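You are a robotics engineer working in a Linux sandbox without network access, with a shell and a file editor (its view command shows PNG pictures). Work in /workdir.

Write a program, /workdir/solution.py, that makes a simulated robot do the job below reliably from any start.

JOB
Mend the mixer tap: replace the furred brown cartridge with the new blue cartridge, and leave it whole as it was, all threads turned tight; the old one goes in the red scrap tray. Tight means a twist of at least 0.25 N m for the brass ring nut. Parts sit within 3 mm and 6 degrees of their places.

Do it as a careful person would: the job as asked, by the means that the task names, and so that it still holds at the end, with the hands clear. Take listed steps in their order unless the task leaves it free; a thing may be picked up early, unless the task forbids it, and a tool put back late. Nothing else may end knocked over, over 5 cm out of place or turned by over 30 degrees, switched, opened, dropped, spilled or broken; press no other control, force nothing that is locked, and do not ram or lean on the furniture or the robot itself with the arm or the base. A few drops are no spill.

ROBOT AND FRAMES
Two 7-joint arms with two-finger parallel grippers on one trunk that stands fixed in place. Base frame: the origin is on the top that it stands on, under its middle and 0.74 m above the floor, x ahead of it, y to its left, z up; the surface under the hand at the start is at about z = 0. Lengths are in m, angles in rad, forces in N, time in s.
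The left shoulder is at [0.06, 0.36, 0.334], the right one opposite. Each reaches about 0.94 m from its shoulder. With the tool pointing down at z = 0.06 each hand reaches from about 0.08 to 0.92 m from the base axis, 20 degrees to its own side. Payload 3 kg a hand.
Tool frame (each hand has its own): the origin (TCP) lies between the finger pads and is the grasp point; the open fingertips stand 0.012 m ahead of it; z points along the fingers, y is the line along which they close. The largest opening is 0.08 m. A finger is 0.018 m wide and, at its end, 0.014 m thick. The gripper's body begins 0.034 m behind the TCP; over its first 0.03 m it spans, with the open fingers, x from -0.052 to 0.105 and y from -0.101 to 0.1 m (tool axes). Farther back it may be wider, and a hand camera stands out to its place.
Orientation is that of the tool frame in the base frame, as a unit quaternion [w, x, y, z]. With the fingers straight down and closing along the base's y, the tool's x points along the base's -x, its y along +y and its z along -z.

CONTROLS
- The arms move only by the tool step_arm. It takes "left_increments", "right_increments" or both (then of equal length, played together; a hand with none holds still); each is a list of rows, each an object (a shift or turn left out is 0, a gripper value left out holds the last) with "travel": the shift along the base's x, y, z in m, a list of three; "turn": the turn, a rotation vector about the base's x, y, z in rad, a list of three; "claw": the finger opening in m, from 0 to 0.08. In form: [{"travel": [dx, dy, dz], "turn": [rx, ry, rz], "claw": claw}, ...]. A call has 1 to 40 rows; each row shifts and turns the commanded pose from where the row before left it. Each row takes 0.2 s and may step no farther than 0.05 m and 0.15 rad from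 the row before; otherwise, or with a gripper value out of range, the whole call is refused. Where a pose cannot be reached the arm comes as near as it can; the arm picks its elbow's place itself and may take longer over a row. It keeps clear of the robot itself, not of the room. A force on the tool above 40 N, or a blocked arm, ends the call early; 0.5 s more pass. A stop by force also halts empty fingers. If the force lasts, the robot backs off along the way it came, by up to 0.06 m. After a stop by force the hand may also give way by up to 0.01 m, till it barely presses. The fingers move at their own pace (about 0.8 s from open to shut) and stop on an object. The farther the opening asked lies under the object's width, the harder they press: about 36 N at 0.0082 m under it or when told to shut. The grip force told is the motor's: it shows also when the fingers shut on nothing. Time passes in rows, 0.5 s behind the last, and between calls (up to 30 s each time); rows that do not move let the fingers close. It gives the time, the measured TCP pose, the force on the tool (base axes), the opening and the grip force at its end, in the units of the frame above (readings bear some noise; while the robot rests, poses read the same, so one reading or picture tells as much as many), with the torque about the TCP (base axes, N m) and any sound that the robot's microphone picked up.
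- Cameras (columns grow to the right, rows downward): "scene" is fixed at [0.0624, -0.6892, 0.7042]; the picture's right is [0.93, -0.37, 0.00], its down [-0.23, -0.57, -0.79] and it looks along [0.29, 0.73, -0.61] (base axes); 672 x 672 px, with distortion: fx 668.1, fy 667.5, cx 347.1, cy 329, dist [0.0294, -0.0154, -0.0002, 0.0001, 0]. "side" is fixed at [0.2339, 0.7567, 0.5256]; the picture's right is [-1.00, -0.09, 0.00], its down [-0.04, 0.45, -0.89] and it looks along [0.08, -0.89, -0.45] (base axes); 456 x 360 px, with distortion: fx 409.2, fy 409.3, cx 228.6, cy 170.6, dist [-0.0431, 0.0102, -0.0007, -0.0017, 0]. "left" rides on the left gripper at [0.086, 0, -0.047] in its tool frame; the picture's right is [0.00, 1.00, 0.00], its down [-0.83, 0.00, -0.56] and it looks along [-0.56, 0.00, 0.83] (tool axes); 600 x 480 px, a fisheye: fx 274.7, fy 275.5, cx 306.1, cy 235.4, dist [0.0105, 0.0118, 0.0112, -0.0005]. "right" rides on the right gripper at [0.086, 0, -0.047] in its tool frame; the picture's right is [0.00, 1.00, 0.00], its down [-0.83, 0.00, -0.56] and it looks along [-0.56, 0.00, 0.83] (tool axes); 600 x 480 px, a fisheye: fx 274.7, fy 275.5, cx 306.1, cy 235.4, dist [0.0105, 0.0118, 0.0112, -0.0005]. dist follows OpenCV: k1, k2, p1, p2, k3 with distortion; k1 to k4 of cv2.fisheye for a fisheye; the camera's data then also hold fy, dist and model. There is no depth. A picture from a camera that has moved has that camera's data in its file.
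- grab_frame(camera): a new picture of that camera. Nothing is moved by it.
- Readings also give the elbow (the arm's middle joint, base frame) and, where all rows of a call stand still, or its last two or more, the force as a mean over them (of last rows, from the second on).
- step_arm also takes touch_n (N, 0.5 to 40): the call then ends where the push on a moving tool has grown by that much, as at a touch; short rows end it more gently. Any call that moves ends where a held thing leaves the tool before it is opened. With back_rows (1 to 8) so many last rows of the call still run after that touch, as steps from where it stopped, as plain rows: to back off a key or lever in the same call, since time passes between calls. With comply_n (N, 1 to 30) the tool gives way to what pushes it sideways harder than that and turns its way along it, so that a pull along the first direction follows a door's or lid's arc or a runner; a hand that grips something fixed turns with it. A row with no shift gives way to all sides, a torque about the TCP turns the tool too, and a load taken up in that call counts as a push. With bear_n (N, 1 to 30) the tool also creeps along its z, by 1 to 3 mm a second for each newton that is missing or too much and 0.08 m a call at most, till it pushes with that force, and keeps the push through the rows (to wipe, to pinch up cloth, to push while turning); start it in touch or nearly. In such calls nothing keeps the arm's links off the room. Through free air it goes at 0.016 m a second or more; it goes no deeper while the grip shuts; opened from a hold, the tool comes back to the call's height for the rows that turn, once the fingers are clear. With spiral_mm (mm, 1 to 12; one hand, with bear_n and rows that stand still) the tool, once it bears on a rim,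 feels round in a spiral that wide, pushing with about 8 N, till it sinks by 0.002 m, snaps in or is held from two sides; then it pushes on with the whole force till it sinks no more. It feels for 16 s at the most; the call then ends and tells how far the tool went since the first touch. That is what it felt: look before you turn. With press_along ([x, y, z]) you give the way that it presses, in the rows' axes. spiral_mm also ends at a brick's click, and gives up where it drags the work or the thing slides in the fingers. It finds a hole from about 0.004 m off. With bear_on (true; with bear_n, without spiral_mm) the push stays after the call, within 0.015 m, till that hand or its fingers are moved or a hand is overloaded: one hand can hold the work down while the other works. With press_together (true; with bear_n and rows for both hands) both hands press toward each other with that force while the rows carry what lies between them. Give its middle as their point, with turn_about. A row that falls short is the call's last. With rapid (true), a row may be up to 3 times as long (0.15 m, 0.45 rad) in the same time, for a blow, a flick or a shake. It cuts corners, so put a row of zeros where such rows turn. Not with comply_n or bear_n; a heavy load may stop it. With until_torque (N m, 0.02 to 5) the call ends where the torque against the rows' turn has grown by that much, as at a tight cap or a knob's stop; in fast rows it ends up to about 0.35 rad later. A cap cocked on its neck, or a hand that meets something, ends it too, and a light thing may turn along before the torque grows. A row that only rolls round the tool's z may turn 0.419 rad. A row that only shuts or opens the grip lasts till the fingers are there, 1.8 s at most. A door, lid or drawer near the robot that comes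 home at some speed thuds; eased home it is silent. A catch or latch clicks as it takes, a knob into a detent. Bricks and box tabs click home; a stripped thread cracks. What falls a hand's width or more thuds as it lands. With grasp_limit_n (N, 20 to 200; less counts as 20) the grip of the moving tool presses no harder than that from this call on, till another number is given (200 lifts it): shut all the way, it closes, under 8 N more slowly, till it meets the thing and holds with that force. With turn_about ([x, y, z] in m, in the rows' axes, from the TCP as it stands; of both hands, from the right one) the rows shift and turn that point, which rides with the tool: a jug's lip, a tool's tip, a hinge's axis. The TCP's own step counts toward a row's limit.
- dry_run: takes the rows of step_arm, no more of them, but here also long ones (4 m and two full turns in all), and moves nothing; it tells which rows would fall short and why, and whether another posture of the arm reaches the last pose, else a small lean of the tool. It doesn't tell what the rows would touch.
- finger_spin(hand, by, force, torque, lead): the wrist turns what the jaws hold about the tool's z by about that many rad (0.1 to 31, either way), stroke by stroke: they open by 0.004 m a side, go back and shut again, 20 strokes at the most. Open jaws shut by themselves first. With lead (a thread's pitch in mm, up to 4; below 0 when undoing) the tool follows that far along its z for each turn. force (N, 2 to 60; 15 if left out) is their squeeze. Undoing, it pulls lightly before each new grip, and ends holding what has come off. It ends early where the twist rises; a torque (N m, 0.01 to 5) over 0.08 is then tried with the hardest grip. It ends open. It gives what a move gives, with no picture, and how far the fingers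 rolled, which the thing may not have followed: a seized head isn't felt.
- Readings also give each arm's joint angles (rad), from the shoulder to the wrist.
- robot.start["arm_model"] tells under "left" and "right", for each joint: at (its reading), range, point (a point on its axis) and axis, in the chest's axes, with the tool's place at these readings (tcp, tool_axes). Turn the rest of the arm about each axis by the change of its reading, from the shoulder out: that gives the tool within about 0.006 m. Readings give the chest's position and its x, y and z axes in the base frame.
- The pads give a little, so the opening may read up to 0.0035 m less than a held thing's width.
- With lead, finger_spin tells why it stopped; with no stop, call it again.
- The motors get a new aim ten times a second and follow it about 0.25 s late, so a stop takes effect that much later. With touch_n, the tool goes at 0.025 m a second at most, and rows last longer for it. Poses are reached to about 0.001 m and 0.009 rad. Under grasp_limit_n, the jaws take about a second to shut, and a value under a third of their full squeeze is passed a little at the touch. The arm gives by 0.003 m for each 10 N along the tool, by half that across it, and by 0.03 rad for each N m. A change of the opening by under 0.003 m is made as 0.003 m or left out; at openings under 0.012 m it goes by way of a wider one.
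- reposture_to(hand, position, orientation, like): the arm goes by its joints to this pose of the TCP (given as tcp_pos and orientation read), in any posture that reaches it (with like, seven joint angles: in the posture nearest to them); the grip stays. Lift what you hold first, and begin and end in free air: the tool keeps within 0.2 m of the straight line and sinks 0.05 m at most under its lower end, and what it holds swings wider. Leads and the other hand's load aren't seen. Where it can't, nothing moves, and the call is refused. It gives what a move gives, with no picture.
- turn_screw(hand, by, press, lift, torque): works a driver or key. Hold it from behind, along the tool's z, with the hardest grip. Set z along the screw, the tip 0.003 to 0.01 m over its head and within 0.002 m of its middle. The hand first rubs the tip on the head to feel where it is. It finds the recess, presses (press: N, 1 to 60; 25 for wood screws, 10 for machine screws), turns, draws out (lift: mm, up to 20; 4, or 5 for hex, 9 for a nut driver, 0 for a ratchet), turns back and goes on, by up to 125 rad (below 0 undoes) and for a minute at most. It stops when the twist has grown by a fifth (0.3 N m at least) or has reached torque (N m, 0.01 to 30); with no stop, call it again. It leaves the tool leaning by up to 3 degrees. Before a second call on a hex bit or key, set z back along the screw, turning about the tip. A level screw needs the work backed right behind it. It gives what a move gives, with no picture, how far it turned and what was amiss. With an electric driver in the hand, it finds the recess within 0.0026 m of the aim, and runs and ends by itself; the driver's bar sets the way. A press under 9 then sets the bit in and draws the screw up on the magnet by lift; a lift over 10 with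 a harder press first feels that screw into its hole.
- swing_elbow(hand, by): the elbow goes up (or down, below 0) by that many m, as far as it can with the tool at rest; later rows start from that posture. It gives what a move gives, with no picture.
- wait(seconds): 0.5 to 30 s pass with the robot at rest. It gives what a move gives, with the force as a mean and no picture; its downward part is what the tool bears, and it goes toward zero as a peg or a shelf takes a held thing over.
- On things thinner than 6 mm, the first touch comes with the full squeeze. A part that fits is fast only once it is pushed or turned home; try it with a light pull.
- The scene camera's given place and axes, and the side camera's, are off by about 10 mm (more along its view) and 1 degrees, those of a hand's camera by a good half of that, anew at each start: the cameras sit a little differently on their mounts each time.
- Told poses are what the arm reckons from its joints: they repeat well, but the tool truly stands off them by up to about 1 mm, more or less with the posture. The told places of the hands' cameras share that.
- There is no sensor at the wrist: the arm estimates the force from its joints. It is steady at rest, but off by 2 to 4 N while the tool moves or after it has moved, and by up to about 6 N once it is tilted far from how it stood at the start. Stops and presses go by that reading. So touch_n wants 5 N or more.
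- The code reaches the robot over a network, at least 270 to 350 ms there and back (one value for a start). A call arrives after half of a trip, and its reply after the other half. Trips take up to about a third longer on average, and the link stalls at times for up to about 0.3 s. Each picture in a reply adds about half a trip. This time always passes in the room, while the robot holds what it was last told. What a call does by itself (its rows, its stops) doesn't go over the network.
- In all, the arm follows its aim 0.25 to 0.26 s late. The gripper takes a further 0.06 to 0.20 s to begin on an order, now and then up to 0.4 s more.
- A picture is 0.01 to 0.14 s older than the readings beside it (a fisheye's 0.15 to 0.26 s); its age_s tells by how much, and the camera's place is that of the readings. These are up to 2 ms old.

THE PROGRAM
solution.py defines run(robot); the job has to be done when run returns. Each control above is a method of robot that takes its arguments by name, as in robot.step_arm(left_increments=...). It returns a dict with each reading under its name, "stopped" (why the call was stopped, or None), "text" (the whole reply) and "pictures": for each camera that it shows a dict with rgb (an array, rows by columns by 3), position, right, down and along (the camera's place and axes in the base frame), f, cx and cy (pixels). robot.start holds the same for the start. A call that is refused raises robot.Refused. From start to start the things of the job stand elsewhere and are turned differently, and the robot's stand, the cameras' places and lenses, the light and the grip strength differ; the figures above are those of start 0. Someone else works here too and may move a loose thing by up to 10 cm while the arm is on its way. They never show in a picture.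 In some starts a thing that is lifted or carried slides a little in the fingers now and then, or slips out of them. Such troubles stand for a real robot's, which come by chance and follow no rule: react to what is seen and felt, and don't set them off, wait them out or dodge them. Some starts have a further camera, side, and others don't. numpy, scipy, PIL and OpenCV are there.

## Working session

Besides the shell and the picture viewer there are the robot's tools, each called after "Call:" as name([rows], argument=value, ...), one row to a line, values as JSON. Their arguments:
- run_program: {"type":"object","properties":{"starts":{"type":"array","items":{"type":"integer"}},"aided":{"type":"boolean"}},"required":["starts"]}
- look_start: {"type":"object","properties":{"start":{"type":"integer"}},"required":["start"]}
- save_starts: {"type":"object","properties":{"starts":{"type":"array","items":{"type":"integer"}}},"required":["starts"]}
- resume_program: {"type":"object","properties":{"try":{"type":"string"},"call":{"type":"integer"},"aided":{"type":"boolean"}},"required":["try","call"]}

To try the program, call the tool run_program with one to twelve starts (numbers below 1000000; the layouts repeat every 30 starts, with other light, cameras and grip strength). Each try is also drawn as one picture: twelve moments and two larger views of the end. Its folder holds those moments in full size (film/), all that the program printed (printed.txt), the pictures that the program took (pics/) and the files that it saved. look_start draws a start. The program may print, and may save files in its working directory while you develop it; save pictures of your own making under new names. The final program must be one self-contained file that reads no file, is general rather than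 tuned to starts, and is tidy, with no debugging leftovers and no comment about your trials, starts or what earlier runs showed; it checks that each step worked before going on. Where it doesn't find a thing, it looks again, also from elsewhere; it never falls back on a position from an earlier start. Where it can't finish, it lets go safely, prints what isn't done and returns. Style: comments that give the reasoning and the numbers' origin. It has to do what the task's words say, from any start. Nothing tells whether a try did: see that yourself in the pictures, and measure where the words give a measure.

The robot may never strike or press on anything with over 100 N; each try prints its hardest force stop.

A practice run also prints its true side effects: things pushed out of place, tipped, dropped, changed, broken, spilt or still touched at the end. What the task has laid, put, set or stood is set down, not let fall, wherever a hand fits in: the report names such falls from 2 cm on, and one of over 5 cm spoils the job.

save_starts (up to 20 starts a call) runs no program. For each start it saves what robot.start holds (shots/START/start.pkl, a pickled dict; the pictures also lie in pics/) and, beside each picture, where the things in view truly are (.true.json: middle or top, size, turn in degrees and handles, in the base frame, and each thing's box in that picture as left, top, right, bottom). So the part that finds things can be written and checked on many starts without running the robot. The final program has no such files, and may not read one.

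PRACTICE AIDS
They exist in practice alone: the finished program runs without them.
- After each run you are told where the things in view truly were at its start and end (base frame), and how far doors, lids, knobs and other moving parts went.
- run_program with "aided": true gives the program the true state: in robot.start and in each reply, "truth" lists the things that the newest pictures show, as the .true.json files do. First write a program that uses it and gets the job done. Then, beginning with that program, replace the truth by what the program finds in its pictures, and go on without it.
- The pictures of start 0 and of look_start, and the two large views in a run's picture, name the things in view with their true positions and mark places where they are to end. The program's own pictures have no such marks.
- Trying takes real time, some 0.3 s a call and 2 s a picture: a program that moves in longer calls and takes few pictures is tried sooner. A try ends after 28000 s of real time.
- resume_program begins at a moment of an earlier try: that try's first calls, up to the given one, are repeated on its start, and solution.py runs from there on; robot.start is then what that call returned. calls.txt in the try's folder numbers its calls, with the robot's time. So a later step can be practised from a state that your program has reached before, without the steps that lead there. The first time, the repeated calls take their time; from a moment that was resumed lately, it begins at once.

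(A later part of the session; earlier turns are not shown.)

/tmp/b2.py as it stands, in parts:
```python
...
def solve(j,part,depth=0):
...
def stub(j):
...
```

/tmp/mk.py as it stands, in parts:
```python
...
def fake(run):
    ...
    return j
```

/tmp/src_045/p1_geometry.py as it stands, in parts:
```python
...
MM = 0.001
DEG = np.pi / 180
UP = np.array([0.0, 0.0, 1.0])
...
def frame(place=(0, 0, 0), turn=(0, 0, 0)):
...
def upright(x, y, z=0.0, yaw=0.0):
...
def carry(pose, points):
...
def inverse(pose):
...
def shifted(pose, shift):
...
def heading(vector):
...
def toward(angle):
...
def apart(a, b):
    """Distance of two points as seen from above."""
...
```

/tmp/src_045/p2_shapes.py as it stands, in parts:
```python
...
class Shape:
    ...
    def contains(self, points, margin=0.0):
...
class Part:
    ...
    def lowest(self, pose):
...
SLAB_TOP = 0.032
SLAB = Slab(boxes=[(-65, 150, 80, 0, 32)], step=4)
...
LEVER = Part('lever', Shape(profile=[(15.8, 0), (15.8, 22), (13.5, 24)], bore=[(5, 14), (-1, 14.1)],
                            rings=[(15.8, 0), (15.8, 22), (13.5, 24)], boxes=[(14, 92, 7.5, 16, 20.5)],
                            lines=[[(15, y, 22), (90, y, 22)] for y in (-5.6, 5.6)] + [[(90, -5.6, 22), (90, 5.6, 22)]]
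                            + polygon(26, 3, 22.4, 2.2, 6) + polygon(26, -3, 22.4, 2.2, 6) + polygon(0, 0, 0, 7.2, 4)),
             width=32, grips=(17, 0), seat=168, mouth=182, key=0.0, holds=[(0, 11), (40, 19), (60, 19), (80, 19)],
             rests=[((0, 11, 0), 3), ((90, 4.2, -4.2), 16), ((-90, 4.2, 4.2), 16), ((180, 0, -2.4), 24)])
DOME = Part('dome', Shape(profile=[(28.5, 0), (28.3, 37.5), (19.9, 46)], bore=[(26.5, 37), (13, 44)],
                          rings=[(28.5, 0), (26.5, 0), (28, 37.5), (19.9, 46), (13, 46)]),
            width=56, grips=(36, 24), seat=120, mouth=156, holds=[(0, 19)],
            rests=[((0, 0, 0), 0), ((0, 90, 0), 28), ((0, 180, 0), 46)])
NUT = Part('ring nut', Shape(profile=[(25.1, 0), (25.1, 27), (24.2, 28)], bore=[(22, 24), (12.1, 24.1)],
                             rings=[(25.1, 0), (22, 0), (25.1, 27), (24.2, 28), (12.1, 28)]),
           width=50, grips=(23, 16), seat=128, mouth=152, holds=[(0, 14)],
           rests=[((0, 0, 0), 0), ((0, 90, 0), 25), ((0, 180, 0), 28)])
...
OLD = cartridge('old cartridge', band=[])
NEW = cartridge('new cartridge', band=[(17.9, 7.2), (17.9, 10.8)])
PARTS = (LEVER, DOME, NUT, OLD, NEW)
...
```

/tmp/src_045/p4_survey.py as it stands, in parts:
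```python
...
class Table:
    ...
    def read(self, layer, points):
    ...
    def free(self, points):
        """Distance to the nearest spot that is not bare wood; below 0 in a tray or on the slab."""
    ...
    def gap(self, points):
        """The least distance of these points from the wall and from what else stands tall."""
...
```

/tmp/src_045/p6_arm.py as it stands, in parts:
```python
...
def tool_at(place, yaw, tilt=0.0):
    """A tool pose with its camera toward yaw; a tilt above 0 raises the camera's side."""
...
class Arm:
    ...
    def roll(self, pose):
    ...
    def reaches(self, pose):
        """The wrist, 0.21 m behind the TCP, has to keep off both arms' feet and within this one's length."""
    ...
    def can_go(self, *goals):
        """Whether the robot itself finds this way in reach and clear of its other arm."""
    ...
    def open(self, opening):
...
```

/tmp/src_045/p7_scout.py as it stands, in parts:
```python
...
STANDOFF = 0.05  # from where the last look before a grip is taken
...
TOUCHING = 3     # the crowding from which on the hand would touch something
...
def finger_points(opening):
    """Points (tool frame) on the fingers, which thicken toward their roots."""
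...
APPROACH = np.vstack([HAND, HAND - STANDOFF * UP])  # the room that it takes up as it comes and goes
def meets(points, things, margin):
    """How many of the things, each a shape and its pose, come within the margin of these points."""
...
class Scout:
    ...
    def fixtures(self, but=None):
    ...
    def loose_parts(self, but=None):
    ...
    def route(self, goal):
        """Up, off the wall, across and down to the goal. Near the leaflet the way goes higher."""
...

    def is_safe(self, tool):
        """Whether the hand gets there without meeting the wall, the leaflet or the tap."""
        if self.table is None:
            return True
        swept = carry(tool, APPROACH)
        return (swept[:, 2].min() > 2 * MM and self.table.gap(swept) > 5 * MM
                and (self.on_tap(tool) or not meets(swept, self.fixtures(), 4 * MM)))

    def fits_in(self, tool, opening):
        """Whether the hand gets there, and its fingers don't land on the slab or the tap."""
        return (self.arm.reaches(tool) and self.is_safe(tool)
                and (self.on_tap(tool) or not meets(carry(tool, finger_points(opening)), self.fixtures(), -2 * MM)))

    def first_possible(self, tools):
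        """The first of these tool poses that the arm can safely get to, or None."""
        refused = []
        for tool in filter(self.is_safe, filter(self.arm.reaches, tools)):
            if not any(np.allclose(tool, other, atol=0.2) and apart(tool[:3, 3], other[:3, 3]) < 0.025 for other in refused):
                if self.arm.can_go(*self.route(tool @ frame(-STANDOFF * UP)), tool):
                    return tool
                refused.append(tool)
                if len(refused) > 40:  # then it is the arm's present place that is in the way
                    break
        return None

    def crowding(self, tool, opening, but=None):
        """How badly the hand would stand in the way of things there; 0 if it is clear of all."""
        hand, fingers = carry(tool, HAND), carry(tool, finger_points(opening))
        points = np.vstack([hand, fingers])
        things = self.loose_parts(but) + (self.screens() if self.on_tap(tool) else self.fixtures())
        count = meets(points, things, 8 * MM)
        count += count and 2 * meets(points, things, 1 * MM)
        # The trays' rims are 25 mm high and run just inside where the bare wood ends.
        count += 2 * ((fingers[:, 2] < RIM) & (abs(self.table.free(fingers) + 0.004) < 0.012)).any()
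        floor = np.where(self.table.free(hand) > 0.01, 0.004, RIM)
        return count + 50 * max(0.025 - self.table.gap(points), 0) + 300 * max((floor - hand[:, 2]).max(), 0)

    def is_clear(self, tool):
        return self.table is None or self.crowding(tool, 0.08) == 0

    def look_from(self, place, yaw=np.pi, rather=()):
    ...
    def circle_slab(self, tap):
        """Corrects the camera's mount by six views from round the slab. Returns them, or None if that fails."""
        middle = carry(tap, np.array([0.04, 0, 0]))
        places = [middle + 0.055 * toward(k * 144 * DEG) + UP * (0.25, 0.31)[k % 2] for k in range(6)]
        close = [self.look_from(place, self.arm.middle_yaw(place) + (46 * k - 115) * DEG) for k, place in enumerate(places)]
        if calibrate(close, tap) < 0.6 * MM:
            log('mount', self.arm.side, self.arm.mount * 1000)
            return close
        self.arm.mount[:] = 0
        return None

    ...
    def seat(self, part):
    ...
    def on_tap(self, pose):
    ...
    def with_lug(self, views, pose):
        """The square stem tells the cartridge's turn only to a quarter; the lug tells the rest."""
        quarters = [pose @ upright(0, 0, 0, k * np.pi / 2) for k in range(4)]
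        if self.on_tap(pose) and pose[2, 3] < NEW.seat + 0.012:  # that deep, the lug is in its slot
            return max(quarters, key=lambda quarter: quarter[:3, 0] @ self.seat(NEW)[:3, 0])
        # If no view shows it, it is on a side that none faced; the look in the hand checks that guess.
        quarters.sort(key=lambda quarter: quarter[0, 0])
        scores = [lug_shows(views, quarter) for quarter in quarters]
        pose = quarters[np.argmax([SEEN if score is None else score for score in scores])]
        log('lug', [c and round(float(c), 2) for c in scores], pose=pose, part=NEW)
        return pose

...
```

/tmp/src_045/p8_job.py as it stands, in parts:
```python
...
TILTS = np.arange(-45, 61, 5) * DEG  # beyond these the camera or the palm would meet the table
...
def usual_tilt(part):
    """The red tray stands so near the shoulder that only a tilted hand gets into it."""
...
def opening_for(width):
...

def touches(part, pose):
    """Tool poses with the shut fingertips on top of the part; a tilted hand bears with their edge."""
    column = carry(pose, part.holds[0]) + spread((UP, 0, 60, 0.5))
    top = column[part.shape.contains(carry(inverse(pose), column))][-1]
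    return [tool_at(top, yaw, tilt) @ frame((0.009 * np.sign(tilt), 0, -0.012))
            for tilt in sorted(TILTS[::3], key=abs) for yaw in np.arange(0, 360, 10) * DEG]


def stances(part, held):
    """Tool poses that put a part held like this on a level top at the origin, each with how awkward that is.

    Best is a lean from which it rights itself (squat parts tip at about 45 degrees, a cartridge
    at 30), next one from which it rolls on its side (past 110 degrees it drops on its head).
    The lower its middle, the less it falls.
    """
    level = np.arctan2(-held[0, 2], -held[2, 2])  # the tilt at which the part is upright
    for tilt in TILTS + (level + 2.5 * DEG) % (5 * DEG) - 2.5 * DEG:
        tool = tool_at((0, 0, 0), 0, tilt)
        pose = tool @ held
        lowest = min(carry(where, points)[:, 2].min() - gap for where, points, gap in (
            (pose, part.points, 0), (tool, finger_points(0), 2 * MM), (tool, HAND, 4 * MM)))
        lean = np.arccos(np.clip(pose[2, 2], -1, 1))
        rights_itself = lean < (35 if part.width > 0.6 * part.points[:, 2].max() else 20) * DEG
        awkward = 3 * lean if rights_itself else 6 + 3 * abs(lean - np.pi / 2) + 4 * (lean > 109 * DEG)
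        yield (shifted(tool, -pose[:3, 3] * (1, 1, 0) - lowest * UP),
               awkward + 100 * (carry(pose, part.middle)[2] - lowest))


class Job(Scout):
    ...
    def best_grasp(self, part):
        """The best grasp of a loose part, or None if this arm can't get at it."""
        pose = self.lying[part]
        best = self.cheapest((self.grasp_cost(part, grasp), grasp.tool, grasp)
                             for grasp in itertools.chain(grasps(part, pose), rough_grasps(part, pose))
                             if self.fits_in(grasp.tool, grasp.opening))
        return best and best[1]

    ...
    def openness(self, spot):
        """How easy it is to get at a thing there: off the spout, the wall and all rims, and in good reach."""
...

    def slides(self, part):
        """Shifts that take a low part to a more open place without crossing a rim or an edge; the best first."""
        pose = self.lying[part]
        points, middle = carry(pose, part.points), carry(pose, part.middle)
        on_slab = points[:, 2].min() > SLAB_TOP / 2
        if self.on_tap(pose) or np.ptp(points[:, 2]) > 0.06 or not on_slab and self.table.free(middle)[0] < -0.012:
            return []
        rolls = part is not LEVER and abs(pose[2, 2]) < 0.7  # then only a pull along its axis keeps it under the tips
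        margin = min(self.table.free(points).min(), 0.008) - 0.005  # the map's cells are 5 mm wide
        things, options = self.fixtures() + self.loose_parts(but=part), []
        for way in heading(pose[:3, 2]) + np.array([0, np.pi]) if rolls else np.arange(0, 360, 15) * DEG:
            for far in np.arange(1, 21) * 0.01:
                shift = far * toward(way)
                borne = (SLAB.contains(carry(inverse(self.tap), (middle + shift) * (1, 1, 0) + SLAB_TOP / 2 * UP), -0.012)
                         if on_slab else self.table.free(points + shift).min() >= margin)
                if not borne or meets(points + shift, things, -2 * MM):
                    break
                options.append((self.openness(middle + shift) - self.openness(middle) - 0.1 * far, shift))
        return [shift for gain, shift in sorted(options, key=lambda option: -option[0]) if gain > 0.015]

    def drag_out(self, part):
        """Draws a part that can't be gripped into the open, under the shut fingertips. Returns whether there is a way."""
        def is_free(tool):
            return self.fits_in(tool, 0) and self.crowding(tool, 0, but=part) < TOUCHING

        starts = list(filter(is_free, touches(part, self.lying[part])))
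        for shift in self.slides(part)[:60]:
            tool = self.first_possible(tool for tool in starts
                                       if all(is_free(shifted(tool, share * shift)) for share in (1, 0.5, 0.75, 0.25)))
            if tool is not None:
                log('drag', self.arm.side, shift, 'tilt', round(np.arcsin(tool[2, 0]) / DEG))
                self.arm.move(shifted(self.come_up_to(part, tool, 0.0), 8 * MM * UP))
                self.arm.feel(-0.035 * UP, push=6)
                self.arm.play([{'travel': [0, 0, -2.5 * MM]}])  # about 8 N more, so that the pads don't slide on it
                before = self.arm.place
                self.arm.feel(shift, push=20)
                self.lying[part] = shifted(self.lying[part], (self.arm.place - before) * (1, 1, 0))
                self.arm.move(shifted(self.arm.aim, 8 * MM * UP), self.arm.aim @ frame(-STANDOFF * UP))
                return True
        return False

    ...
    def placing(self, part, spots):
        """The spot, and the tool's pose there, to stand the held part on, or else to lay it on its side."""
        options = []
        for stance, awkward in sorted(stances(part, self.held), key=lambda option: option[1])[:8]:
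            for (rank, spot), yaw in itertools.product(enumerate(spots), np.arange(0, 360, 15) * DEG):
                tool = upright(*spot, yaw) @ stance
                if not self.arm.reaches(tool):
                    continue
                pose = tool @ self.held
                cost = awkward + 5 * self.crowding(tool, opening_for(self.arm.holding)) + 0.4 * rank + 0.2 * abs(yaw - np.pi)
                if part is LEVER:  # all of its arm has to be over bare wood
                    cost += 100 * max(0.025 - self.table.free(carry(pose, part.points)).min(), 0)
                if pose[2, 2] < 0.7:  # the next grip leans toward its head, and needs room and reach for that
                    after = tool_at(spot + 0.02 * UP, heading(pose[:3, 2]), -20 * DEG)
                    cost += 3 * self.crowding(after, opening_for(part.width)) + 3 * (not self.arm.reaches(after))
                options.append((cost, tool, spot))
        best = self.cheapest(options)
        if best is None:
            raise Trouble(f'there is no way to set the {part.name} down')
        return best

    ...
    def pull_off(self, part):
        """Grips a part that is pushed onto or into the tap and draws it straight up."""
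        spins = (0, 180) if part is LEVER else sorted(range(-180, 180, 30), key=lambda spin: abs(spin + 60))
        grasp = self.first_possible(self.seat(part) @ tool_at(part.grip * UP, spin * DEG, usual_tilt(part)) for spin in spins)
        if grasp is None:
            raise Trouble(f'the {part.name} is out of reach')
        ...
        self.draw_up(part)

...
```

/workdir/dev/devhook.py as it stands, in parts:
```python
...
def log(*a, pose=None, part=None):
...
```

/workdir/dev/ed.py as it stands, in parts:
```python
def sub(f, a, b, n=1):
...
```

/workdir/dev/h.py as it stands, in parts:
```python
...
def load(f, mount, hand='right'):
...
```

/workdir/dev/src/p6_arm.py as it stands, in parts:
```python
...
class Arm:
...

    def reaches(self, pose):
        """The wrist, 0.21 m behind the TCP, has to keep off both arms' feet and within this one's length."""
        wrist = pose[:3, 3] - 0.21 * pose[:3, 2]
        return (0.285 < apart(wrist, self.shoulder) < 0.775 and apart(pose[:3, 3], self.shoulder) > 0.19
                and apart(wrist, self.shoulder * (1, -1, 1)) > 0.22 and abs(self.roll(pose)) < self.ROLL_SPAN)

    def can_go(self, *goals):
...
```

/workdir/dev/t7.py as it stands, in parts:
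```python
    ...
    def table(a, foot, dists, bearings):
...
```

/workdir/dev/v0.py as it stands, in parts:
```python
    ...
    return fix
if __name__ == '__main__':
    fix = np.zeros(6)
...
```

```bash
cd /workdir/dev; python - <<'EOF'
from ed import sub
sub('p6', '''    def reaches(self, pose):
        """The wrist, 0.21 m behind the TCP, has to keep off both arms' feet and within this one's length."""
        wrist = pose[:3, 3] - 0.21 * pose[:3, 2]
        return (0.285 < apart(wrist, self.shoulder) < 0.775 and apart(pose[:3, 3], self.shoulder) > 0.19
                and apart(wrist, self.shoulder * (1, -1, 1)) > 0.22 and abs(self.roll(pose)) < self.ROLL_SPAN)
''', '''    def reaches(self, pose, spare=0.045):
        """The wrist, 0.21 m behind the TCP, has to keep off both arms' feet and within this one's length.

        spare: the room to be left at its own foot, so that any move can follow.
        """
        wrist = pose[:3, 3] - 0.21 * pose[:3, 2]
        return (0.24 + spare < apart(wrist, self.shoulder) < 0.775 and apart(pose[:3, 3], self.shoulder) > 0.145 + spare
                and apart(wrist, self.shoulder * (1, -1, 1)) > 0.22 and abs(self.roll(pose)) < self.ROLL_SPAN)
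''')
s = open('src/p7_scout.py').read()
a, b = s.index('    def is_safe('), s.index('    def crowding(')
s = s[:a] + '''    def fits_in(self, tool, opening):
        """Whether the hand gets there without meeting the wall, the leaflet, the slab or the tap."""
        if self.table is None:
            return True
        swept, things = carry(tool, APPROACH), [] if self.on_tap(tool) else self.fixtures()
        return (swept[:, 2].min() > 2 * MM and self.table.gap(swept) > 5 * MM and not meets(swept, things, 4 * MM)
                and not meets(carry(tool, finger_points(opening)), things, -2 * MM))

    def first_possible(self, tools):
        """The first of these tool poses to which the robot itself finds a way, or None."""
        refused = []
        for tool in tools:
            if not any(np.allclose(tool, other, atol=0.2) and apart(tool[:3, 3], other[:3, 3]) < 0.025 for other in refused):
                if self.arm.can_go(*self.route(tool @ frame(-STANDOFF * UP)), tool):
                    return tool
                refused.append(tool)
                if len(refused) > 40:  # then it is the arm's present place that is in the way
                    break
        return None

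''' + s[b:]
open('src/p7_scout.py', 'w').write(s)
sub('p7', '''        return self.table is None or self.crowding(tool, 0.08) == 0
''', '''        """Whether the open hand can go there and touch nothing. Over the tap, that takes a height of 0.22 m."""
        return (self.arm.reaches(tool) and self.fits_in(tool, 0.08)
                and (self.table is None or self.crowding(tool, 0.08) == 0 and (tool[2, 3] > 0.22 or not self.on_tap(tool))))
''')
sub('p8', '''                             if self.fits_in(grasp.tool, grasp.opening))''', '''                             if self.arm.reaches(grasp.tool) and self.fits_in(grasp.tool, grasp.opening))''')
sub('p8', '''            return self.fits_in(tool, 0) and self.crowding(tool, 0, but=part) < TOUCHING''',
 '''            return self.arm.reaches(tool, spare=0) and self.fits_in(tool, 0) and self.crowding(tool, 0, but=part) < TOUCHING''')
sub('p8', '''        options = []
        for stance, awkward in''', '''        options, opening = [], opening_for(self.arm.holding)
        for stance, awkward in''')
sub('p8', '''                if not self.arm.reaches(tool):
                    continue
                pose = tool @ self.held
                cost = awkward + 5 * self.crowding(tool, opening_for(self.arm.holding)) +''', '''                if not (self.arm.reaches(tool) and self.fits_in(tool, opening)):
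                    continue
                pose = tool @ self.held
                cost = awkward + 5 * self.crowding(tool, opening) +''')
sub('p8', '''        grasp = self.first_possible(self.seat(part) @ tool_at(part.grip * UP, spin * DEG, usual_tilt(part)) for spin in spins)
''', '''        tools = (self.seat(part) @ tool_at(part.grip * UP, spin * DEG, usual_tilt(part)) for spin in spins)
        grasp = self.first_possible(tool for tool in tools if self.arm.reaches(tool) and self.fits_in(tool, 0))
''')
s = open('src/p8_job.py').read()
a, b = s.index('def touches('), s.index('def stances(')
s = s[:a] + '''def touches(part, pose):
    """Tool poses with the shut fingertips on top of the part. A tilted hand bears with their edge, on the near side."""
    points = carry(pose, part.points)
    top = points[points[:, 2] > points[:, 2].max() - 1.5 * MM]
    for tilt, yaw in itertools.product(sorted(TILTS[::3], key=abs), np.arange(0, 360, 10) * DEG):
        nearest = top[(top @ toward(yaw) * tilt).argmin()]
        place = top.mean(0) + 0.7 * (nearest - top.mean(0)) * (abs(tilt) > 20 * DEG)
        yield tool_at(place, yaw, tilt) @ frame((0.009 * np.sign(tilt), 0, -0.012))


''' + s[b:]
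a, b = s.index('    def slides('), s.index('    def drag_out(')
s = s[:a] + '''    def slides(self, part):
        """Shifts that take a low part to a more open place, the best first; those off the slab's edge come last."""
        pose = self.lying[part]
        points, middle = carry(pose, part.points), carry(pose, part.middle)
        on_slab = points[:, 2].min() > SLAB_TOP / 2
        if self.on_tap(pose) or np.ptp(points[:, 2]) > 0.06 or not on_slab and self.table.free(middle)[0] < -0.012:
            return []  # it would topple, or it is in a tray
        rolls = part is not LEVER and abs(pose[2, 2]) < 0.7  # then only a pull along its axis keeps it under the tips
        margin = min(self.table.free(points).min(), 0.008) - 0.005  # the map's cells are 5 mm wide
        things, options = self.fixtures() + self.loose_parts(but=part), []
        for way in heading(pose[:3, 2]) + np.array([0, np.pi]) if rolls else np.arange(0, 360, 15) * DEG:
            for far in np.arange(1, 21) * 0.01:
                shift = far * toward(way)
                if meets(points + shift, things, -2 * MM) or not on_slab and self.table.free(points + shift).min() < margin:
                    break
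                gain = self.openness(middle + shift) - self.openness(middle) - 0.1 * far
                falls = on_slab and not SLAB.contains(carry(inverse(self.tap), (middle + shift) * (1, 1, 0) + 0.016 * UP), -0.012)
                if gain > 0.015 and (not falls or 0.015 < self.table.free(middle + shift)[0] < 0.04):
                    options.append((falls - gain, shift))
        return [shift for _, shift in sorted(options, key=lambda option: option[0])]

''' + s[b:]
open('src/p8_job.py', 'w').write(s)
sub('p8', "self.slides(part)[:60]", "self.slides(part)")
EOF
grep -n "is_safe" src/*; cat > /tmp/b3.py <<'EOF'
exec(open('/tmp/b2.py').read().split("if __name__")[0])
R=sum((pickle.load(open('/tmp/b1_%d.pkl'%k,'rb')) for k in (0,1)),[])
cases=[(r[0],r[1],r[7]) for r in R if r[4]>=3]
cases+=[('045_start107','dome',upright(0.138,-0.214,0,0)@DOME.rests[2]),('045_start109','lever',upright(0.3,0.013,0.032,-128*DEG)@frame((-0.038,0,0))@LEVER.rests[0])]
J={}
for run,name,pose in cases[int(sys.argv[1])::2]:
    if run not in J: J[run]=fake(run); stub(J[run])
    j=J[run]; part={p.name:p for p in PARTS}[name]; order=[LEVER,DOME,NUT,OLD]
    j.lying={p:upright(0.5,-0.5,0,0) for p in order[:order.index(part)]+[NEW]}; j.lying[part]=pose
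    t=time.time(); w,c=solve(j,part)
    print(run[-3:],name,carry(pose,part.middle).round(3),round(np.arccos(np.clip(pose[2,2],-1,1))/DEG),carry(inverse(j.tap),carry(pose,part.middle)).round(3)[:2],w,round(c,1),'%.0fs'%(time.time()-t))
EOF
python - <<'EOF'
s=open('/tmp/b2.py').read()
s=s.replace("        if g is not None: return note+'r'*g.rough+'g', j.crowding(g.tool,g.opening,part)\n        if j.drag_out(part): note+='D'; continue\n",
"        if (g is None or j.crowding(g.tool,g.opening,part)>=3) and j.drag_out(part): note+='D'; fall(j,part); continue\n        if g is not None: return note+'r'*g.rough+'g', j.crowding(g.tool,g.opening,part)\n")
s=s.replace("if j.drag_out(part): note+='d'; continue","if j.drag_out(part): note+='d'; fall(j,part); continue").replace('range(4)','range(6)')
s=s.replace("def solve(","def fall(j,part):\n    p=j.lying[part]\n    if not SLAB.contains(carry(inverse(j.tap),carry(p,part.middle)*(1,1,0)+0.01*UP)): j.lying[part]=shifted(p,-part.lowest(p)*UP)\ndef solve(")
open('/tmp/b2.py','w').write(s)
EOF
python /tmp/b3.py 0 > /tmp/o0 & python /tmp/b3.py 1 > /tmp/o1; wait; cat /tmp/o0 /tmp/o1
```

```text
Traceback (most recent call last):
  File "/tmp/b3.py", line 1, in <module>
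    exec(open('/tmp/b2.py').read().split("if __name__")[0])
    ~~~~^^^^^^^^^^^^^^^^^^^^^^^^^^^^^^^^^^^^^^^^^^^^^^^^^^^
  File "<string>", line 2
    exec(open('/tmp/b1.py').read().split("
                                         ^
SyntaxError: unterminated string literal (detected at line 2)
Traceback (most recent call last):
  File "/tmp/b3.py", line 1, in <module>
    exec(open('/tmp/b2.py').read().split("if __name__")[0])
    ~~~~^^^^^^^^^^^^^^^^^^^^^^^^^^^^^^^^^^^^^^^^^^^^^^^^^^^
  File "<string>", line 2
    exec(open('/tmp/b1.py').read().split("
                                         ^
SyntaxError: unterminated string literal (detected at line 2)
```

```bash
cd /workdir/dev; sed -i '1s/.*/exec(open("\/tmp\/b2.py").read().split("\\nif __name__")[0])/' /tmp/b3.py; python /tmp/b3.py 0 > /tmp/o0 & python /tmp/b3.py 1 > /tmp/o1; wait; cat /tmp/o0 /tmp/o1
```

```text
Traceback (most recent call last):
  File "/tmp/b3.py", line 8, in <module>
    j=J[run]; part={p.name:p for p in PARTS}[name]; order=[LEVER,DOME,NUT,OLD]
                    ^^^^^^
AttributeError: 'str' object has no attribute 'name'
Traceback (most recent call last):
  File "/tmp/b3.py", line 8, in <module>
    j=J[run]; part={p.name:p for p in PARTS}[name]; order=[LEVER,DOME,NUT,OLD]
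                    ^^^^^^
AttributeError: 'str' object has no attribute 'name'
```

```bash
cd /workdir/dev; sed -i 's/for p in PARTS}/for p in (LEVER,DOME,NUT,OLD)}/' /tmp/b3.py; python /tmp/b3.py 0 > /tmp/o0 & python /tmp/b3.py 1 > /tmp/o1; wait; cat /tmp/o0 /tmp/o1
```

```text
t92 lever [0.322 0.096 0.044] 90 [0.032 0.011] X 99 2s
t96 lever [ 0.239 -0.113  0.043] 178 [ 0.087 -0.025] X 99 3s
t96 lever [ 0.31  -0.074  0.04 ] 11 [0.032 0.034] DDrg 2.7 3s
100 lever [ 0.181 -0.041  0.043] 178 [ 0.1  -0.05] X 99 3s
100 ring nut [ 0.225 -0.031  0.046] 0 [ 0.062 -0.026] Dg 0 2s
103 ring nut [0.487 0.07  0.014] 0 [-0.102  0.057] Dg 0 2s
103 old cartridge [0.274 0.119 0.019] 90 [ 0.02  -0.124] Dg 0 1s
t95 lever [0.336 0.051 0.044] 90 [0.034 0.052] Drg 0 2s
t95 dome [0.093 0.028 0.023] 0 [ 0.127 -0.173] X 99 1s
t95 ring nut [0.308 0.036 0.046] 180 [0.056 0.03 ] Dg 1 4s
t95 ring nut [0.154 0.339 0.014] 0 [-0.188 -0.206] Dg 0 1s
t95 old cartridge [0.362 0.112 0.051] 90 [-0.032  0.06 ] DX 99 1s
t95 old cartridge [0.305 0.031 0.051] 90 [0.062 0.028] Drg 0 1s
t98 old cartridge [ 0.14  -0.186  0.019] 90 [ 0.202 -0.085] Lrg 5 0s
101 ring nut [ 0.441 -0.058  0.046] 180 [0.082 0.015] DDg 0.1 8s
t74 lever [0.215 0.077 0.044] 90 [ 0.046 -0.019] rg 4 1s
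t74 dome [0.098 0.02  0.023] 0 [ 0.123 -0.124] X 99 1s
t74 ring nut [0.226 0.052 0.046] 180 [ 0.069 -0.005] X 99 3s
t74 old cartridge [0.178 0.011 0.051] 90 [ 0.118 -0.044] X 99 1s
109 lever [0.299 0.012 0.04 ] 11 [0.073 0.055] Dg 0 2s
t92 lever [0.365 0.086 0.04 ] 11 [0.018 0.053] Dg 0 2s
t96 lever [ 0.196 -0.257  0.012] 90 [ 0.238 -0.032] X 99 2s
t96 ring nut [ 0.271 -0.089  0.046] 180 [ 0.057 -0.   ] X 99 3s
100 ring nut [ 0.204 -0.052  0.046] 180 [ 0.092 -0.026] DLg 2 5s
100 old cartridge [0.182 0.035 0.019] 90 [ 0.046 -0.103] DDX 99 1s
103 ring nut [ 0.223 -0.056  0.014] 0 [ 0.177 -0.031] Dg 0 1s
t95 lever [0.355 0.106 0.04 ] 11 [-0.024  0.054] Dg 1.2 2s
t95 lever [0.239 0.003 0.04 ] 11 [ 0.108 -0.026] Drg 2 2s
t95 dome [0.093 0.032 0.028] 90 [ 0.123 -0.174] X 99 1s
t95 ring nut [0.276 0.012 0.046] 180 [0.089 0.006] X 99 3s
t95 ring nut [ 0.251 -0.102  0.014] 0 [0.205 0.015] Dg 0 2s
t95 old cartridge [ 0.105 -0.003  0.019] 90 [ 0.153 -0.153] X 99 1s
t95 old cartridge [0.281 0.037 0.051] 90 [0.063 0.003] X 99 1s
101 lever [ 0.471 -0.014  0.043] 178 [0.037 0.044] X 99 3s
101 old cartridge [ 0.445 -0.025  0.051] 90 [0.049 0.019] X 99 1s
t74 lever [0.205 0.043 0.04 ] 11 [ 0.082 -0.023] DLrg 0 3s
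t74 ring nut [0.231 0.008 0.046] 0 [0.112 0.009] Dg 0 2s
t74 ring nut [ 0.25  -0.072  0.014] 180 [0.187 0.041] Dg 0 7s
107 dome [ 0.138 -0.214  0.023] 180 [-0.051 -0.124] Dg 0 2s
```

```bash
cd /workdir; cat > /tmp/lg.sh <<'EOF'
grep -nE '^# (STEP|DROP|TROUB|grasp|placing|mount|drag|examine .* 0\.(1[7-9]|[2-9]).* at|see)|heard|passed its limit|out of reach' /workdir/runs/$1/log.txt | sed -E 's/ F=.*w=/ w=/; s/; the commanded.*//; s/np.float64//g; s/stops so far[^|]*\|//' | cut -c1-${2:-150}
EOF
sh /tmp/lg.sh 045_start165 | head -75
```

```text
3:# STEP prepare new cartridge
30:# mount right [-3.3797 -3.0556 -0.262  -5.2599 -3.6359 -5.2937]
49:# examine new cartridge 4 0.39 at [0.296 0.125 0.04 ] tilt 0 ERR [0.2 0.4 0.3] dyaw -3.4 truetilt 0
51:# STEP lay_aside lever
58:[110.7] r p=[ 0.3477 -0.0635  0.2054] yaw=-122.6 lean=[0.3 0. ] w=0.0315 g=42 j7=-0.32 heard: pop
60:# placing [ 0.45 -0.35  0.  ] lean 0
63:[115.6] r p=[ 0.3717 -0.1293  0.2146] yaw=-142.4 lean=[0.1 0.3] w=0.0435 g=0 j7=-0.17 heard: thud, thud
64:# DROP lever
66:# TROUBLE the part slipped out of the fingers
102:# examine lever 4 0.39 at [ 0.412 -0.259  0.013] tilt 180 ERR [-0.2  0.3  0.6] dyaw 0.6 truetilt 179
104:# grasp right ((0.028), True) skew 180
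108:# see lever 0.47 at [ 0.411 -0.258  0.013] tilt 180 ERR [-0.6  0.9  0.6] dyaw 0.2 truetilt 179
116:# placing [ 0.45 -0.35  0.  ] lean 179
126:# see lever 0.41 at [ 0.487 -0.361  0.012] tilt 180 ERR [0.  0.5 0.4] dyaw -0.0 truetilt 179
144:# examine lever 4 0.42 at [ 0.487 -0.361  0.012] tilt 179 ERR [ 0.  -0.1  0.1] dyaw 0.3 truetilt 179
146:# grasp right ((0.054), False) skew 144
150:# see lever 0.35 at [ 0.487 -0.362  0.012] tilt 179 ERR [-0.3 -1.2  0.1] dyaw -1.6 truetilt 179
156:# placing [ 0.45 -0.35  0.  ] lean 97
166:[364.0] r p=[ 0.4478 -0.3096  0.0665] yaw=-92.5 lean=[-49.5  -1.9] w=0.0528 g=0 j7=-1.03 the right forearm leant on something, up to 24 N | heard:
168:# see lever 0.11 at [ 0.493 -0.349  0.023] tilt 97 ERR [-3.5  2.7 10.2] dyaw 0.8 truetilt 90
186:# examine lever 4 0.32 at [ 0.497 -0.352  0.013] tilt 89 ERR [ 0.5 -0.1 -0.2] dyaw 0.3 truetilt 90
188:# grasp right ((0.054), False) skew 69
192:# see lever 0.4 at [ 0.497 -0.352  0.013] tilt 89 ERR [ 0.3 -0.3 -0.2] dyaw 0.1 truetilt 90
198:# placing [ 0.45 -0.35  0.  ] lean 23
210:# see lever 0.42 at [ 0.493 -0.347  0.008] tilt 11 ERR [ 0.5 -0.2 -0.5] dyaw -0.2 truetilt 11
228:# examine lever 4 0.35 at [ 0.493 -0.347  0.008] tilt 10 ERR [ 0.1 -0.4  0.4] dyaw -0.3 truetilt 11
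229:# STEP lay_aside dome
238:# placing [ 0.46 -0.45  0.  ] lean 0
242:# DROP dome
244:# TROUBLE the part slipped out of the fingers
277:# examine dome 3 0.45 at [ 0.39  -0.217  0.021] tilt 180 ERR [-0.  -0.1 -1.9]  truetilt 180
279:# grasp right ((0.078), False) skew 125
283:# see dome 0.36 at [ 0.39  -0.217  0.021] tilt 180 ERR [ 0.5  0.  -1.9]  truetilt 180
292:# placing [ 0.46 -0.45  0.  ] lean 89
307:# see dome 0.17 at [ 0.472 -0.469  0.029] tilt 89 ERR [1.  0.5 1.3]  truetilt 90
325:# examine dome 4 0.31 at [ 0.471 -0.471  0.028] tilt 89 ERR [ 0.4 -0.6 -0.3]  truetilt 90
327:# grasp right ((0.078), False) skew 34
331:# see dome 0.17 at [ 0.471 -0.469  0.028] tilt 89 ERR [ 0.5  0.9 -0.3]  truetilt 90
332:# TROUBLE the dome is no longer where it was
351:# examine dome 4 0.3 at [ 0.472 -0.471  0.028] tilt 88 ERR [ 0.5 -0.8 -0.2]  truetilt 90
353:# grasp right ((0.078), False) skew 33
357:# see dome 0.19 at [ 0.472 -0.469  0.028] tilt 88 ERR [ 0.8  0.9 -0.2]  truetilt 90
358:# TROUBLE the dome is no longer where it was
377:# examine dome 4 0.31 at [ 0.471 -0.471  0.028] tilt 88 ERR [ 0.4 -0.6 -0.3]  truetilt 90
379:# grasp right ((0.078), False) skew 33
383:# see dome 0.22 at [ 0.472 -0.469  0.028] tilt 88 ERR [ 0.8  1.  -0.3]  truetilt 90
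389:# placing [ 0.46 -0.45  0.  ] lean 2
404:# see dome 0.26 at [ 0.458 -0.453  0.023] tilt 0 ERR [-0.9 -0.8  0. ]  truetilt 0
422:# examine dome 4 0.38 at [ 0.459 -0.452  0.023] tilt 0 ERR [ 0.1 -0.4 -0.2]  truetilt 0
423:# STEP lay_aside ring nut
470:# placing [ 0.54 -0.53  0.  ] lean 0
482:# see ring nut 0.46 at [ 0.54  -0.53   0.014] tilt 0 ERR [-0.2  0.5  0. ]  truetilt 0
483:# STEP scrap old cartridge
495:# placing [ 0.31  -0.405  0.004] lean 1
506:# see old cartridge 0.42 at [ 0.311 -0.406  0.039] tilt 0 ERR [-0.1  0.7 -0. ] dyaw -2.6 truetilt 0
510:# see old cartridge 0.35 at [ 0.31  -0.406  0.039] tilt 0 ERR [-0.9  0.4 -0. ] dyaw 1.4 truetilt 0
511:# STEP fit new cartridge
515:# see new cartridge 0.4 at [0.296 0.126 0.04 ] tilt 0 ERR [0.2 0.6 0.3] dyaw -0.9 truetilt 0
517:# grasp right ((0.056), False) skew 0
521:# see new cartridge 0.42 at [0.296 0.126 0.04 ] tilt 0 ERR [0.2 0.6 0.3] dyaw -0.7 truetilt 0
547:# STEP fit ring nut
551:# see ring nut 0.46 at [ 0.54  -0.531  0.014] tilt 0 ERR [-0.5  0.1  0. ]  truetilt 0
553:# grasp right ((0.07200000000000001), False) skew 0
557:# see ring nut 0.01 at [ 0.543 -0.527  0.014] tilt 0 ERR [ 19.6 -44.3   0. ]  truetilt 0
558:# TROUBLE the ring nut is no longer where it was
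577:# examine ring nut 4 0.48 at [ 0.523 -0.482  0.014] tilt 0 ERR [0.1 0.6 0.1]  truetilt 0
579:# grasp right ((0.07200000000000001), False) skew 0
583:# see ring nut 0.47 at [ 0.523 -0.482  0.014] tilt 0 ERR [-0.1  1.1  0.1]  truetilt 0
662:# STEP fit dome
666:# see dome 0.43 at [ 0.459 -0.452  0.023] tilt 0 ERR [ 0.   0.  -0.2]  truetilt 0
668:# grasp right ((0.078), False) skew 0
672:# see dome 0.38 at [ 0.459 -0.451  0.023] tilt 0 ERR [ 0.3  0.6 -0.2]  truetilt 0
697:[1355.9] r p=[ 0.3504 -0.06    0.178 ] yaw=-148.8 lean=[-0.   0.1] w=0.0262 g=0 j7=0.02 heard: snap | stops so far: 2
699:# pressed dome 0.020800000000000013 heard: snap
705:# STEP fit lever
```

```bash
cd /workdir; sh /tmp/lg.sh 045_start167 | sed -n 20,75p
```

```text
192:# see dome 0.43 at [0.339 0.022 0.023] tilt 0 ERR [ 0.2 -0.9  0. ]  truetilt 0
212:# examine dome 4 0.32 at [0.338 0.023 0.023] tilt 0 ERR [-0.6 -0.4 -0.4]  truetilt 0
213:# STEP lay_aside ring nut
262:# placing [ 0.49 -0.46  0.  ] lean 0
265:[543.1] r p=[ 0.3085 -0.2271  0.2213] yaw=-39.7 lean=[ 0.1 -0. ] w=0.0617 g=0 j7=-2.52 heard: thud
266:# DROP ring nut
268:# TROUBLE the part slipped out of the fingers
301:# examine ring nut 3 0.48 at [ 0.281 -0.189  0.046] tilt 1 ERR [-1.2  0.  -0.5]  truetilt 0
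322:# examine ring nut 4 0.44 at [ 0.282 -0.189  0.047] tilt 0 ERR [-0.3 -0.5  0.3]  truetilt 0
324:# TROUBLE the ring nut is out of reach
345:# examine ring nut 4 0.4 at [ 0.282 -0.189  0.046] tilt 0 ERR [-0.4 -0.1 -0.8]  truetilt 0
366:# examine ring nut 4 0.41 at [ 0.282 -0.19   0.047] tilt 0 ERR [-0.3 -0.7  0.2]  truetilt 0
368:# drag left [0.05 0.   0.  ] tilt 15
372:# see ring nut 0.43 at [ 0.282 -0.189  0.047] tilt 0 ERR [-0.2  0.2  0.2]  truetilt 0
398:# examine ring nut 4 0.32 at [ 0.31  -0.192  0.047] tilt 1 ERR [-1.  -0.2 -0.4]  truetilt 0
400:# grasp right ((0.07200000000000001), False) skew 45
404:# see ring nut 0.35 at [ 0.311 -0.191  0.047] tilt 1 ERR [-0.4  1.4 -0.4]  truetilt 0
410:# placing [ 0.49 -0.46  0.  ] lean 10
422:# see ring nut 0.31 at [ 0.491 -0.459  0.014] tilt 0 ERR [-0.3 -1.6  0. ]  truetilt 0
440:# examine ring nut 4 0.47 at [ 0.491 -0.457  0.013] tilt 0 ERR [-0.3 -0.3 -0.9]  truetilt 0
441:# STEP scrap old cartridge
453:[978.5] r p=[ 0.2466 -0.1745  0.2657] yaw=-169.1 lean=[-4.3 16.9] w=0.0458 g=0 j7=-0.02 heard: thud
454:# DROP old cartridge
456:# TROUBLE the part slipped out of the fingers
515:# examine old cartridge 4 0.17 at [ 0.333 -0.19   0.05 ] tilt 92 ERR [0.2 1.7 0.5] dyaw 31.0 truetilt 91
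599:[1418.2] r p=[ 0.2668 -0.2959  0.2511] yaw=-91.6 lean=[0.  0.2] w=0.0796 g=0 j7=-0.38 right hand out of reach, approached as far as the arm can: r
724:# examine old cartridge 4 0.2 at [ 0.333 -0.191  0.052] tilt 91 ERR [0.7 1.2 1.9] dyaw 26.8 truetilt 91
745:# examine old cartridge 4 0.17 at [ 0.332 -0.192  0.05 ] tilt 92 ERR [-0.   0.2  0.2] dyaw -77.5 truetilt 91
747:# grasp right ((0.054000000000000006), True) skew 70
752:# see old cartridge 0.36 at [ 0.331 -0.191  0.05 ] tilt 92 ERR [-1.1  1.2  0.2] dyaw -78.2 truetilt 91
758:# placing [ 0.55 -0.36  0.  ] lean 86
768:# see old cartridge 0.0 at [ 0.533 -0.376  0.013] tilt 87 ERR [ 0.6 -3.2 -3.6] dyaw -109.6 truetilt 91
787:# examine old cartridge 4 0.25 at [ 0.532 -0.375  0.017] tilt 91 ERR [-0.9 -2.   0.3] dyaw -88.3 truetilt 91
789:# grasp right ((0.046), False) skew 54
793:# see old cartridge 0.34 at [ 0.531 -0.376  0.017] tilt 91 ERR [-1.6 -2.8  0.3] dyaw -88.8 truetilt 91
800:# placing [ 0.31 -0.56  0.  ] lean 17
812:# see old cartridge 0.32 at [ 0.316 -0.562  0.036] tilt 0 ERR [ 0.5 -2.6  0. ] dyaw -95.0 truetilt 0
830:# examine old cartridge 4 0.34 at [ 0.315 -0.559  0.035] tilt 0 ERR [-1.3  0.2 -0.6] dyaw 3.0 truetilt 0
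832:# grasp right ((0.056), False) skew 2
836:# see old cartridge 0.38 at [ 0.315 -0.56   0.035] tilt 0 ERR [-1.3 -0.8 -0.6] dyaw 0.2 truetilt 0
845:# placing [ 0.3495 -0.411   0.004 ] lean 0
856:# see old cartridge 0.43 at [ 0.349 -0.409  0.04 ] tilt 0 ERR [-0.9 -0.4  0. ] dyaw -0.2 truetilt 0
860:# see old cartridge 0.31 at [ 0.35  -0.408  0.04 ] tilt 0 ERR [-0.3  0.9  0. ] dyaw -0.4 truetilt 0
861:# STEP fit new cartridge
865:# see new cartridge 0.43 at [0.296 0.125 0.038] tilt 0 ERR [ 0.1 -0.2 -1.3] dyaw -0.6 truetilt 0
867:# grasp right ((0.056), False) skew 0
871:# see new cartridge 0.42 at [0.297 0.123 0.038] tilt 0 ERR [ 1.2 -1.6 -1.3] dyaw -0.6 truetilt 0
895:# STEP fit ring nut
899:# see ring nut 0.49 at [ 0.49  -0.457  0.013] tilt 0 ERR [-0.8 -0.4 -0.9]  truetilt 0
901:# grasp right ((0.07200000000000001), False) skew 0
905:# see ring nut 0.47 at [ 0.491 -0.459  0.013] tilt 0 ERR [-0.3 -1.5 -0.9]  truetilt 0
987:# STEP fit dome
991:# see dome 0.41 at [0.339 0.021 0.023] tilt 0 ERR [-0.4 -1.7 -0.4]  truetilt 0
993:# grasp right ((0.078), False) skew 0
997:# see dome 0.37 at [0.339 0.022 0.023] tilt 0 ERR [ 0.2 -0.8 -0.4]  truetilt 0
1022:[2282.1] r p=[ 0.2194 -0.1104  0.1778] yaw=-137.7 lean=[ 0.3 -0. ] w=0.0264 g=0 j7=0.65 heard: snap
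```

```bash
cd /workdir; sed -n 156,168p runs/045_start165/log.txt | cut -c1-420; grep -l "leant" runs/*/log.txt; grep -h -o "the [a-z ]* leant on[^|]*" runs/*/log.txt | sort | uniq -c
```

```text
# placing [ 0.45 -0.35  0.  ] lean 97
# low 0.086
[352.4] r p=[ 0.4407 -0.3826  0.0857] yaw=-106.4 lean=[ 33.4 -10. ] F=[ 1.4  0.1 -1.9] Tz=0.10 w=0.0307 g=42 j7=-2.63 
[356.2] r p=[ 0.4499 -0.3444  0.0583] yaw=-89.8 lean=[-46.4   0. ] F=[-0.8  1.5 -1.6] Tz=0.49 w=0.0307 g=42 j7=-1.14 
@ 032_park-set_down_lever
# held lever 0.24 at [ 0.489 -0.36   0.045] tilt 101 ERR [ 0.7  0.6 -6.4] dyaw 0.2 truetilt 99
[358.1] r p=[ 0.4487 -0.3453  0.0523] yaw=-92.1 lean=[-49.6  -2.2] F=[-0.7  1.1 -0.1] Tz=0.44 w=0.0307 g=42 j7=-1.07 
[360.1] r p=[ 0.4498 -0.3446  0.0342] yaw=-92.1 lean=[-49.5  -2. ] F=[-1.3 -0.1 -0.7] Tz=0.50 w=0.0307 g=42 j7=-1.06 the right forearm leant on something, up to 21 N | stops so far: 1 | stopped in row 6 (right hand): the arm was blocked; the commanded pose is now the measured one
[361.3] r p=[ 0.4512 -0.3447  0.0334] yaw=-92.2 lean=[-49.6  -2.2] F=[-1.5  0.8 -0.9] Tz=0.57 w=0.0307 g=42 j7=-1.05 the right forearm leant on something, up to 35 N | stops so far: 2 | stopped in row 2 (right hand): the arm was blocked (forearm on something outside); the commanded pose is now the measured one
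[362.8] r p=[ 0.4513 -0.3448  0.0335] yaw=-92.3 lean=[-49.5  -2.1] F=[-1.6  1.  -0.1] Tz=0.56 w=0.0528 g=0 j7=-1.05 the right forearm leant on something, up to 5 N | stops so far: 2
[364.0] r p=[ 0.4478 -0.3096  0.0665] yaw=-92.5 lean=[-49.5  -1.9] F=[-0.9  1.7  0.6] Tz=0.50 w=0.0528 g=0 j7=-1.03 the right forearm leant on something, up to 24 N | heard: pop | stops so far: 2
@ 033_park-set_down_lever
# see lever 0.11 at [ 0.493 -0.349  0.023] tilt 97 ERR [-3.5  2.7 10.2] dyaw 0.8 truetilt 90
runs/023_start4/log.txt
runs/023_start5/log.txt
runs/023_start7/log.txt
runs/025_start45/log.txt
runs/027_start45/log.txt
runs/039_start138/log.txt
runs/045_start165/log.txt
      1 the left forearm leant on something, up to 15 N 
      1 the left forearm leant on something, up to 32 N 
      1 the left forearm leant on something, up to 6 N 
      2 the left forearm leant on something, up to 7 N 
      2 the right forearm leant on something, up to 10 N 
      1 the right forearm leant on something, up to 13 N 
      1 the right forearm leant on something, up to 19 N 
      1 the right forearm leant on something, up to 21 N 
      1 the right forearm leant on something, up to 24 N 
      2 the right forearm leant on something, up to 29 N 
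      1 the right forearm leant on something, up to 30 N 
      1 the right forearm leant on something, up to 33 N 
      1 the right forearm leant on something, up to 34 N 
      2 the right forearm leant on something, up to 35 N 
      1 the right forearm leant on something, up to 37 N 
      1 the right forearm leant on something, up to 41 N 
      1 the right forearm leant on something, up to 42 N 
      2 the right forearm leant on something, up to 43 N 
      3 the right forearm leant on something, up to 44 N 
      2 the right forearm leant on something, up to 45 N 
      1 the right forearm leant on something, up to 5 N 
      1 the right forearm leant on something, up to 7 N 
      2 the right wrist leant on something, up to 12 N 
      3 the right wrist leant on something, up to 14 N 
      3 the right wrist leant on something, up to 15 N 
      3 the right wrist leant on something, up to 16 N 
      1 the right wrist leant on something, up to 19 N 
      1 the right wrist leant on something, up to 20 N 
      1 the right wrist leant on something, up to 23 N 
      3 the right wrist leant on something, up to 25 N 
      1 the right wrist leant on something, up to 29 N 
      1 the right wrist leant on something, up to 39 N 
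      1 the right wrist leant on something, up to 40 N 
      2 the right wrist leant on something, up to 41 N 
      1 the right wrist leant on something, up to 43 N 
      1 the right wrist leant on something, up to 46 N 
      1 the right wrist leant on something, up to 48 N 
      1 the right wrist leant on something, up to 52 N 
      1 the right wrist leant on something, up to 7 N 
      1 the right wrist leant on something, up to 8 N 
```

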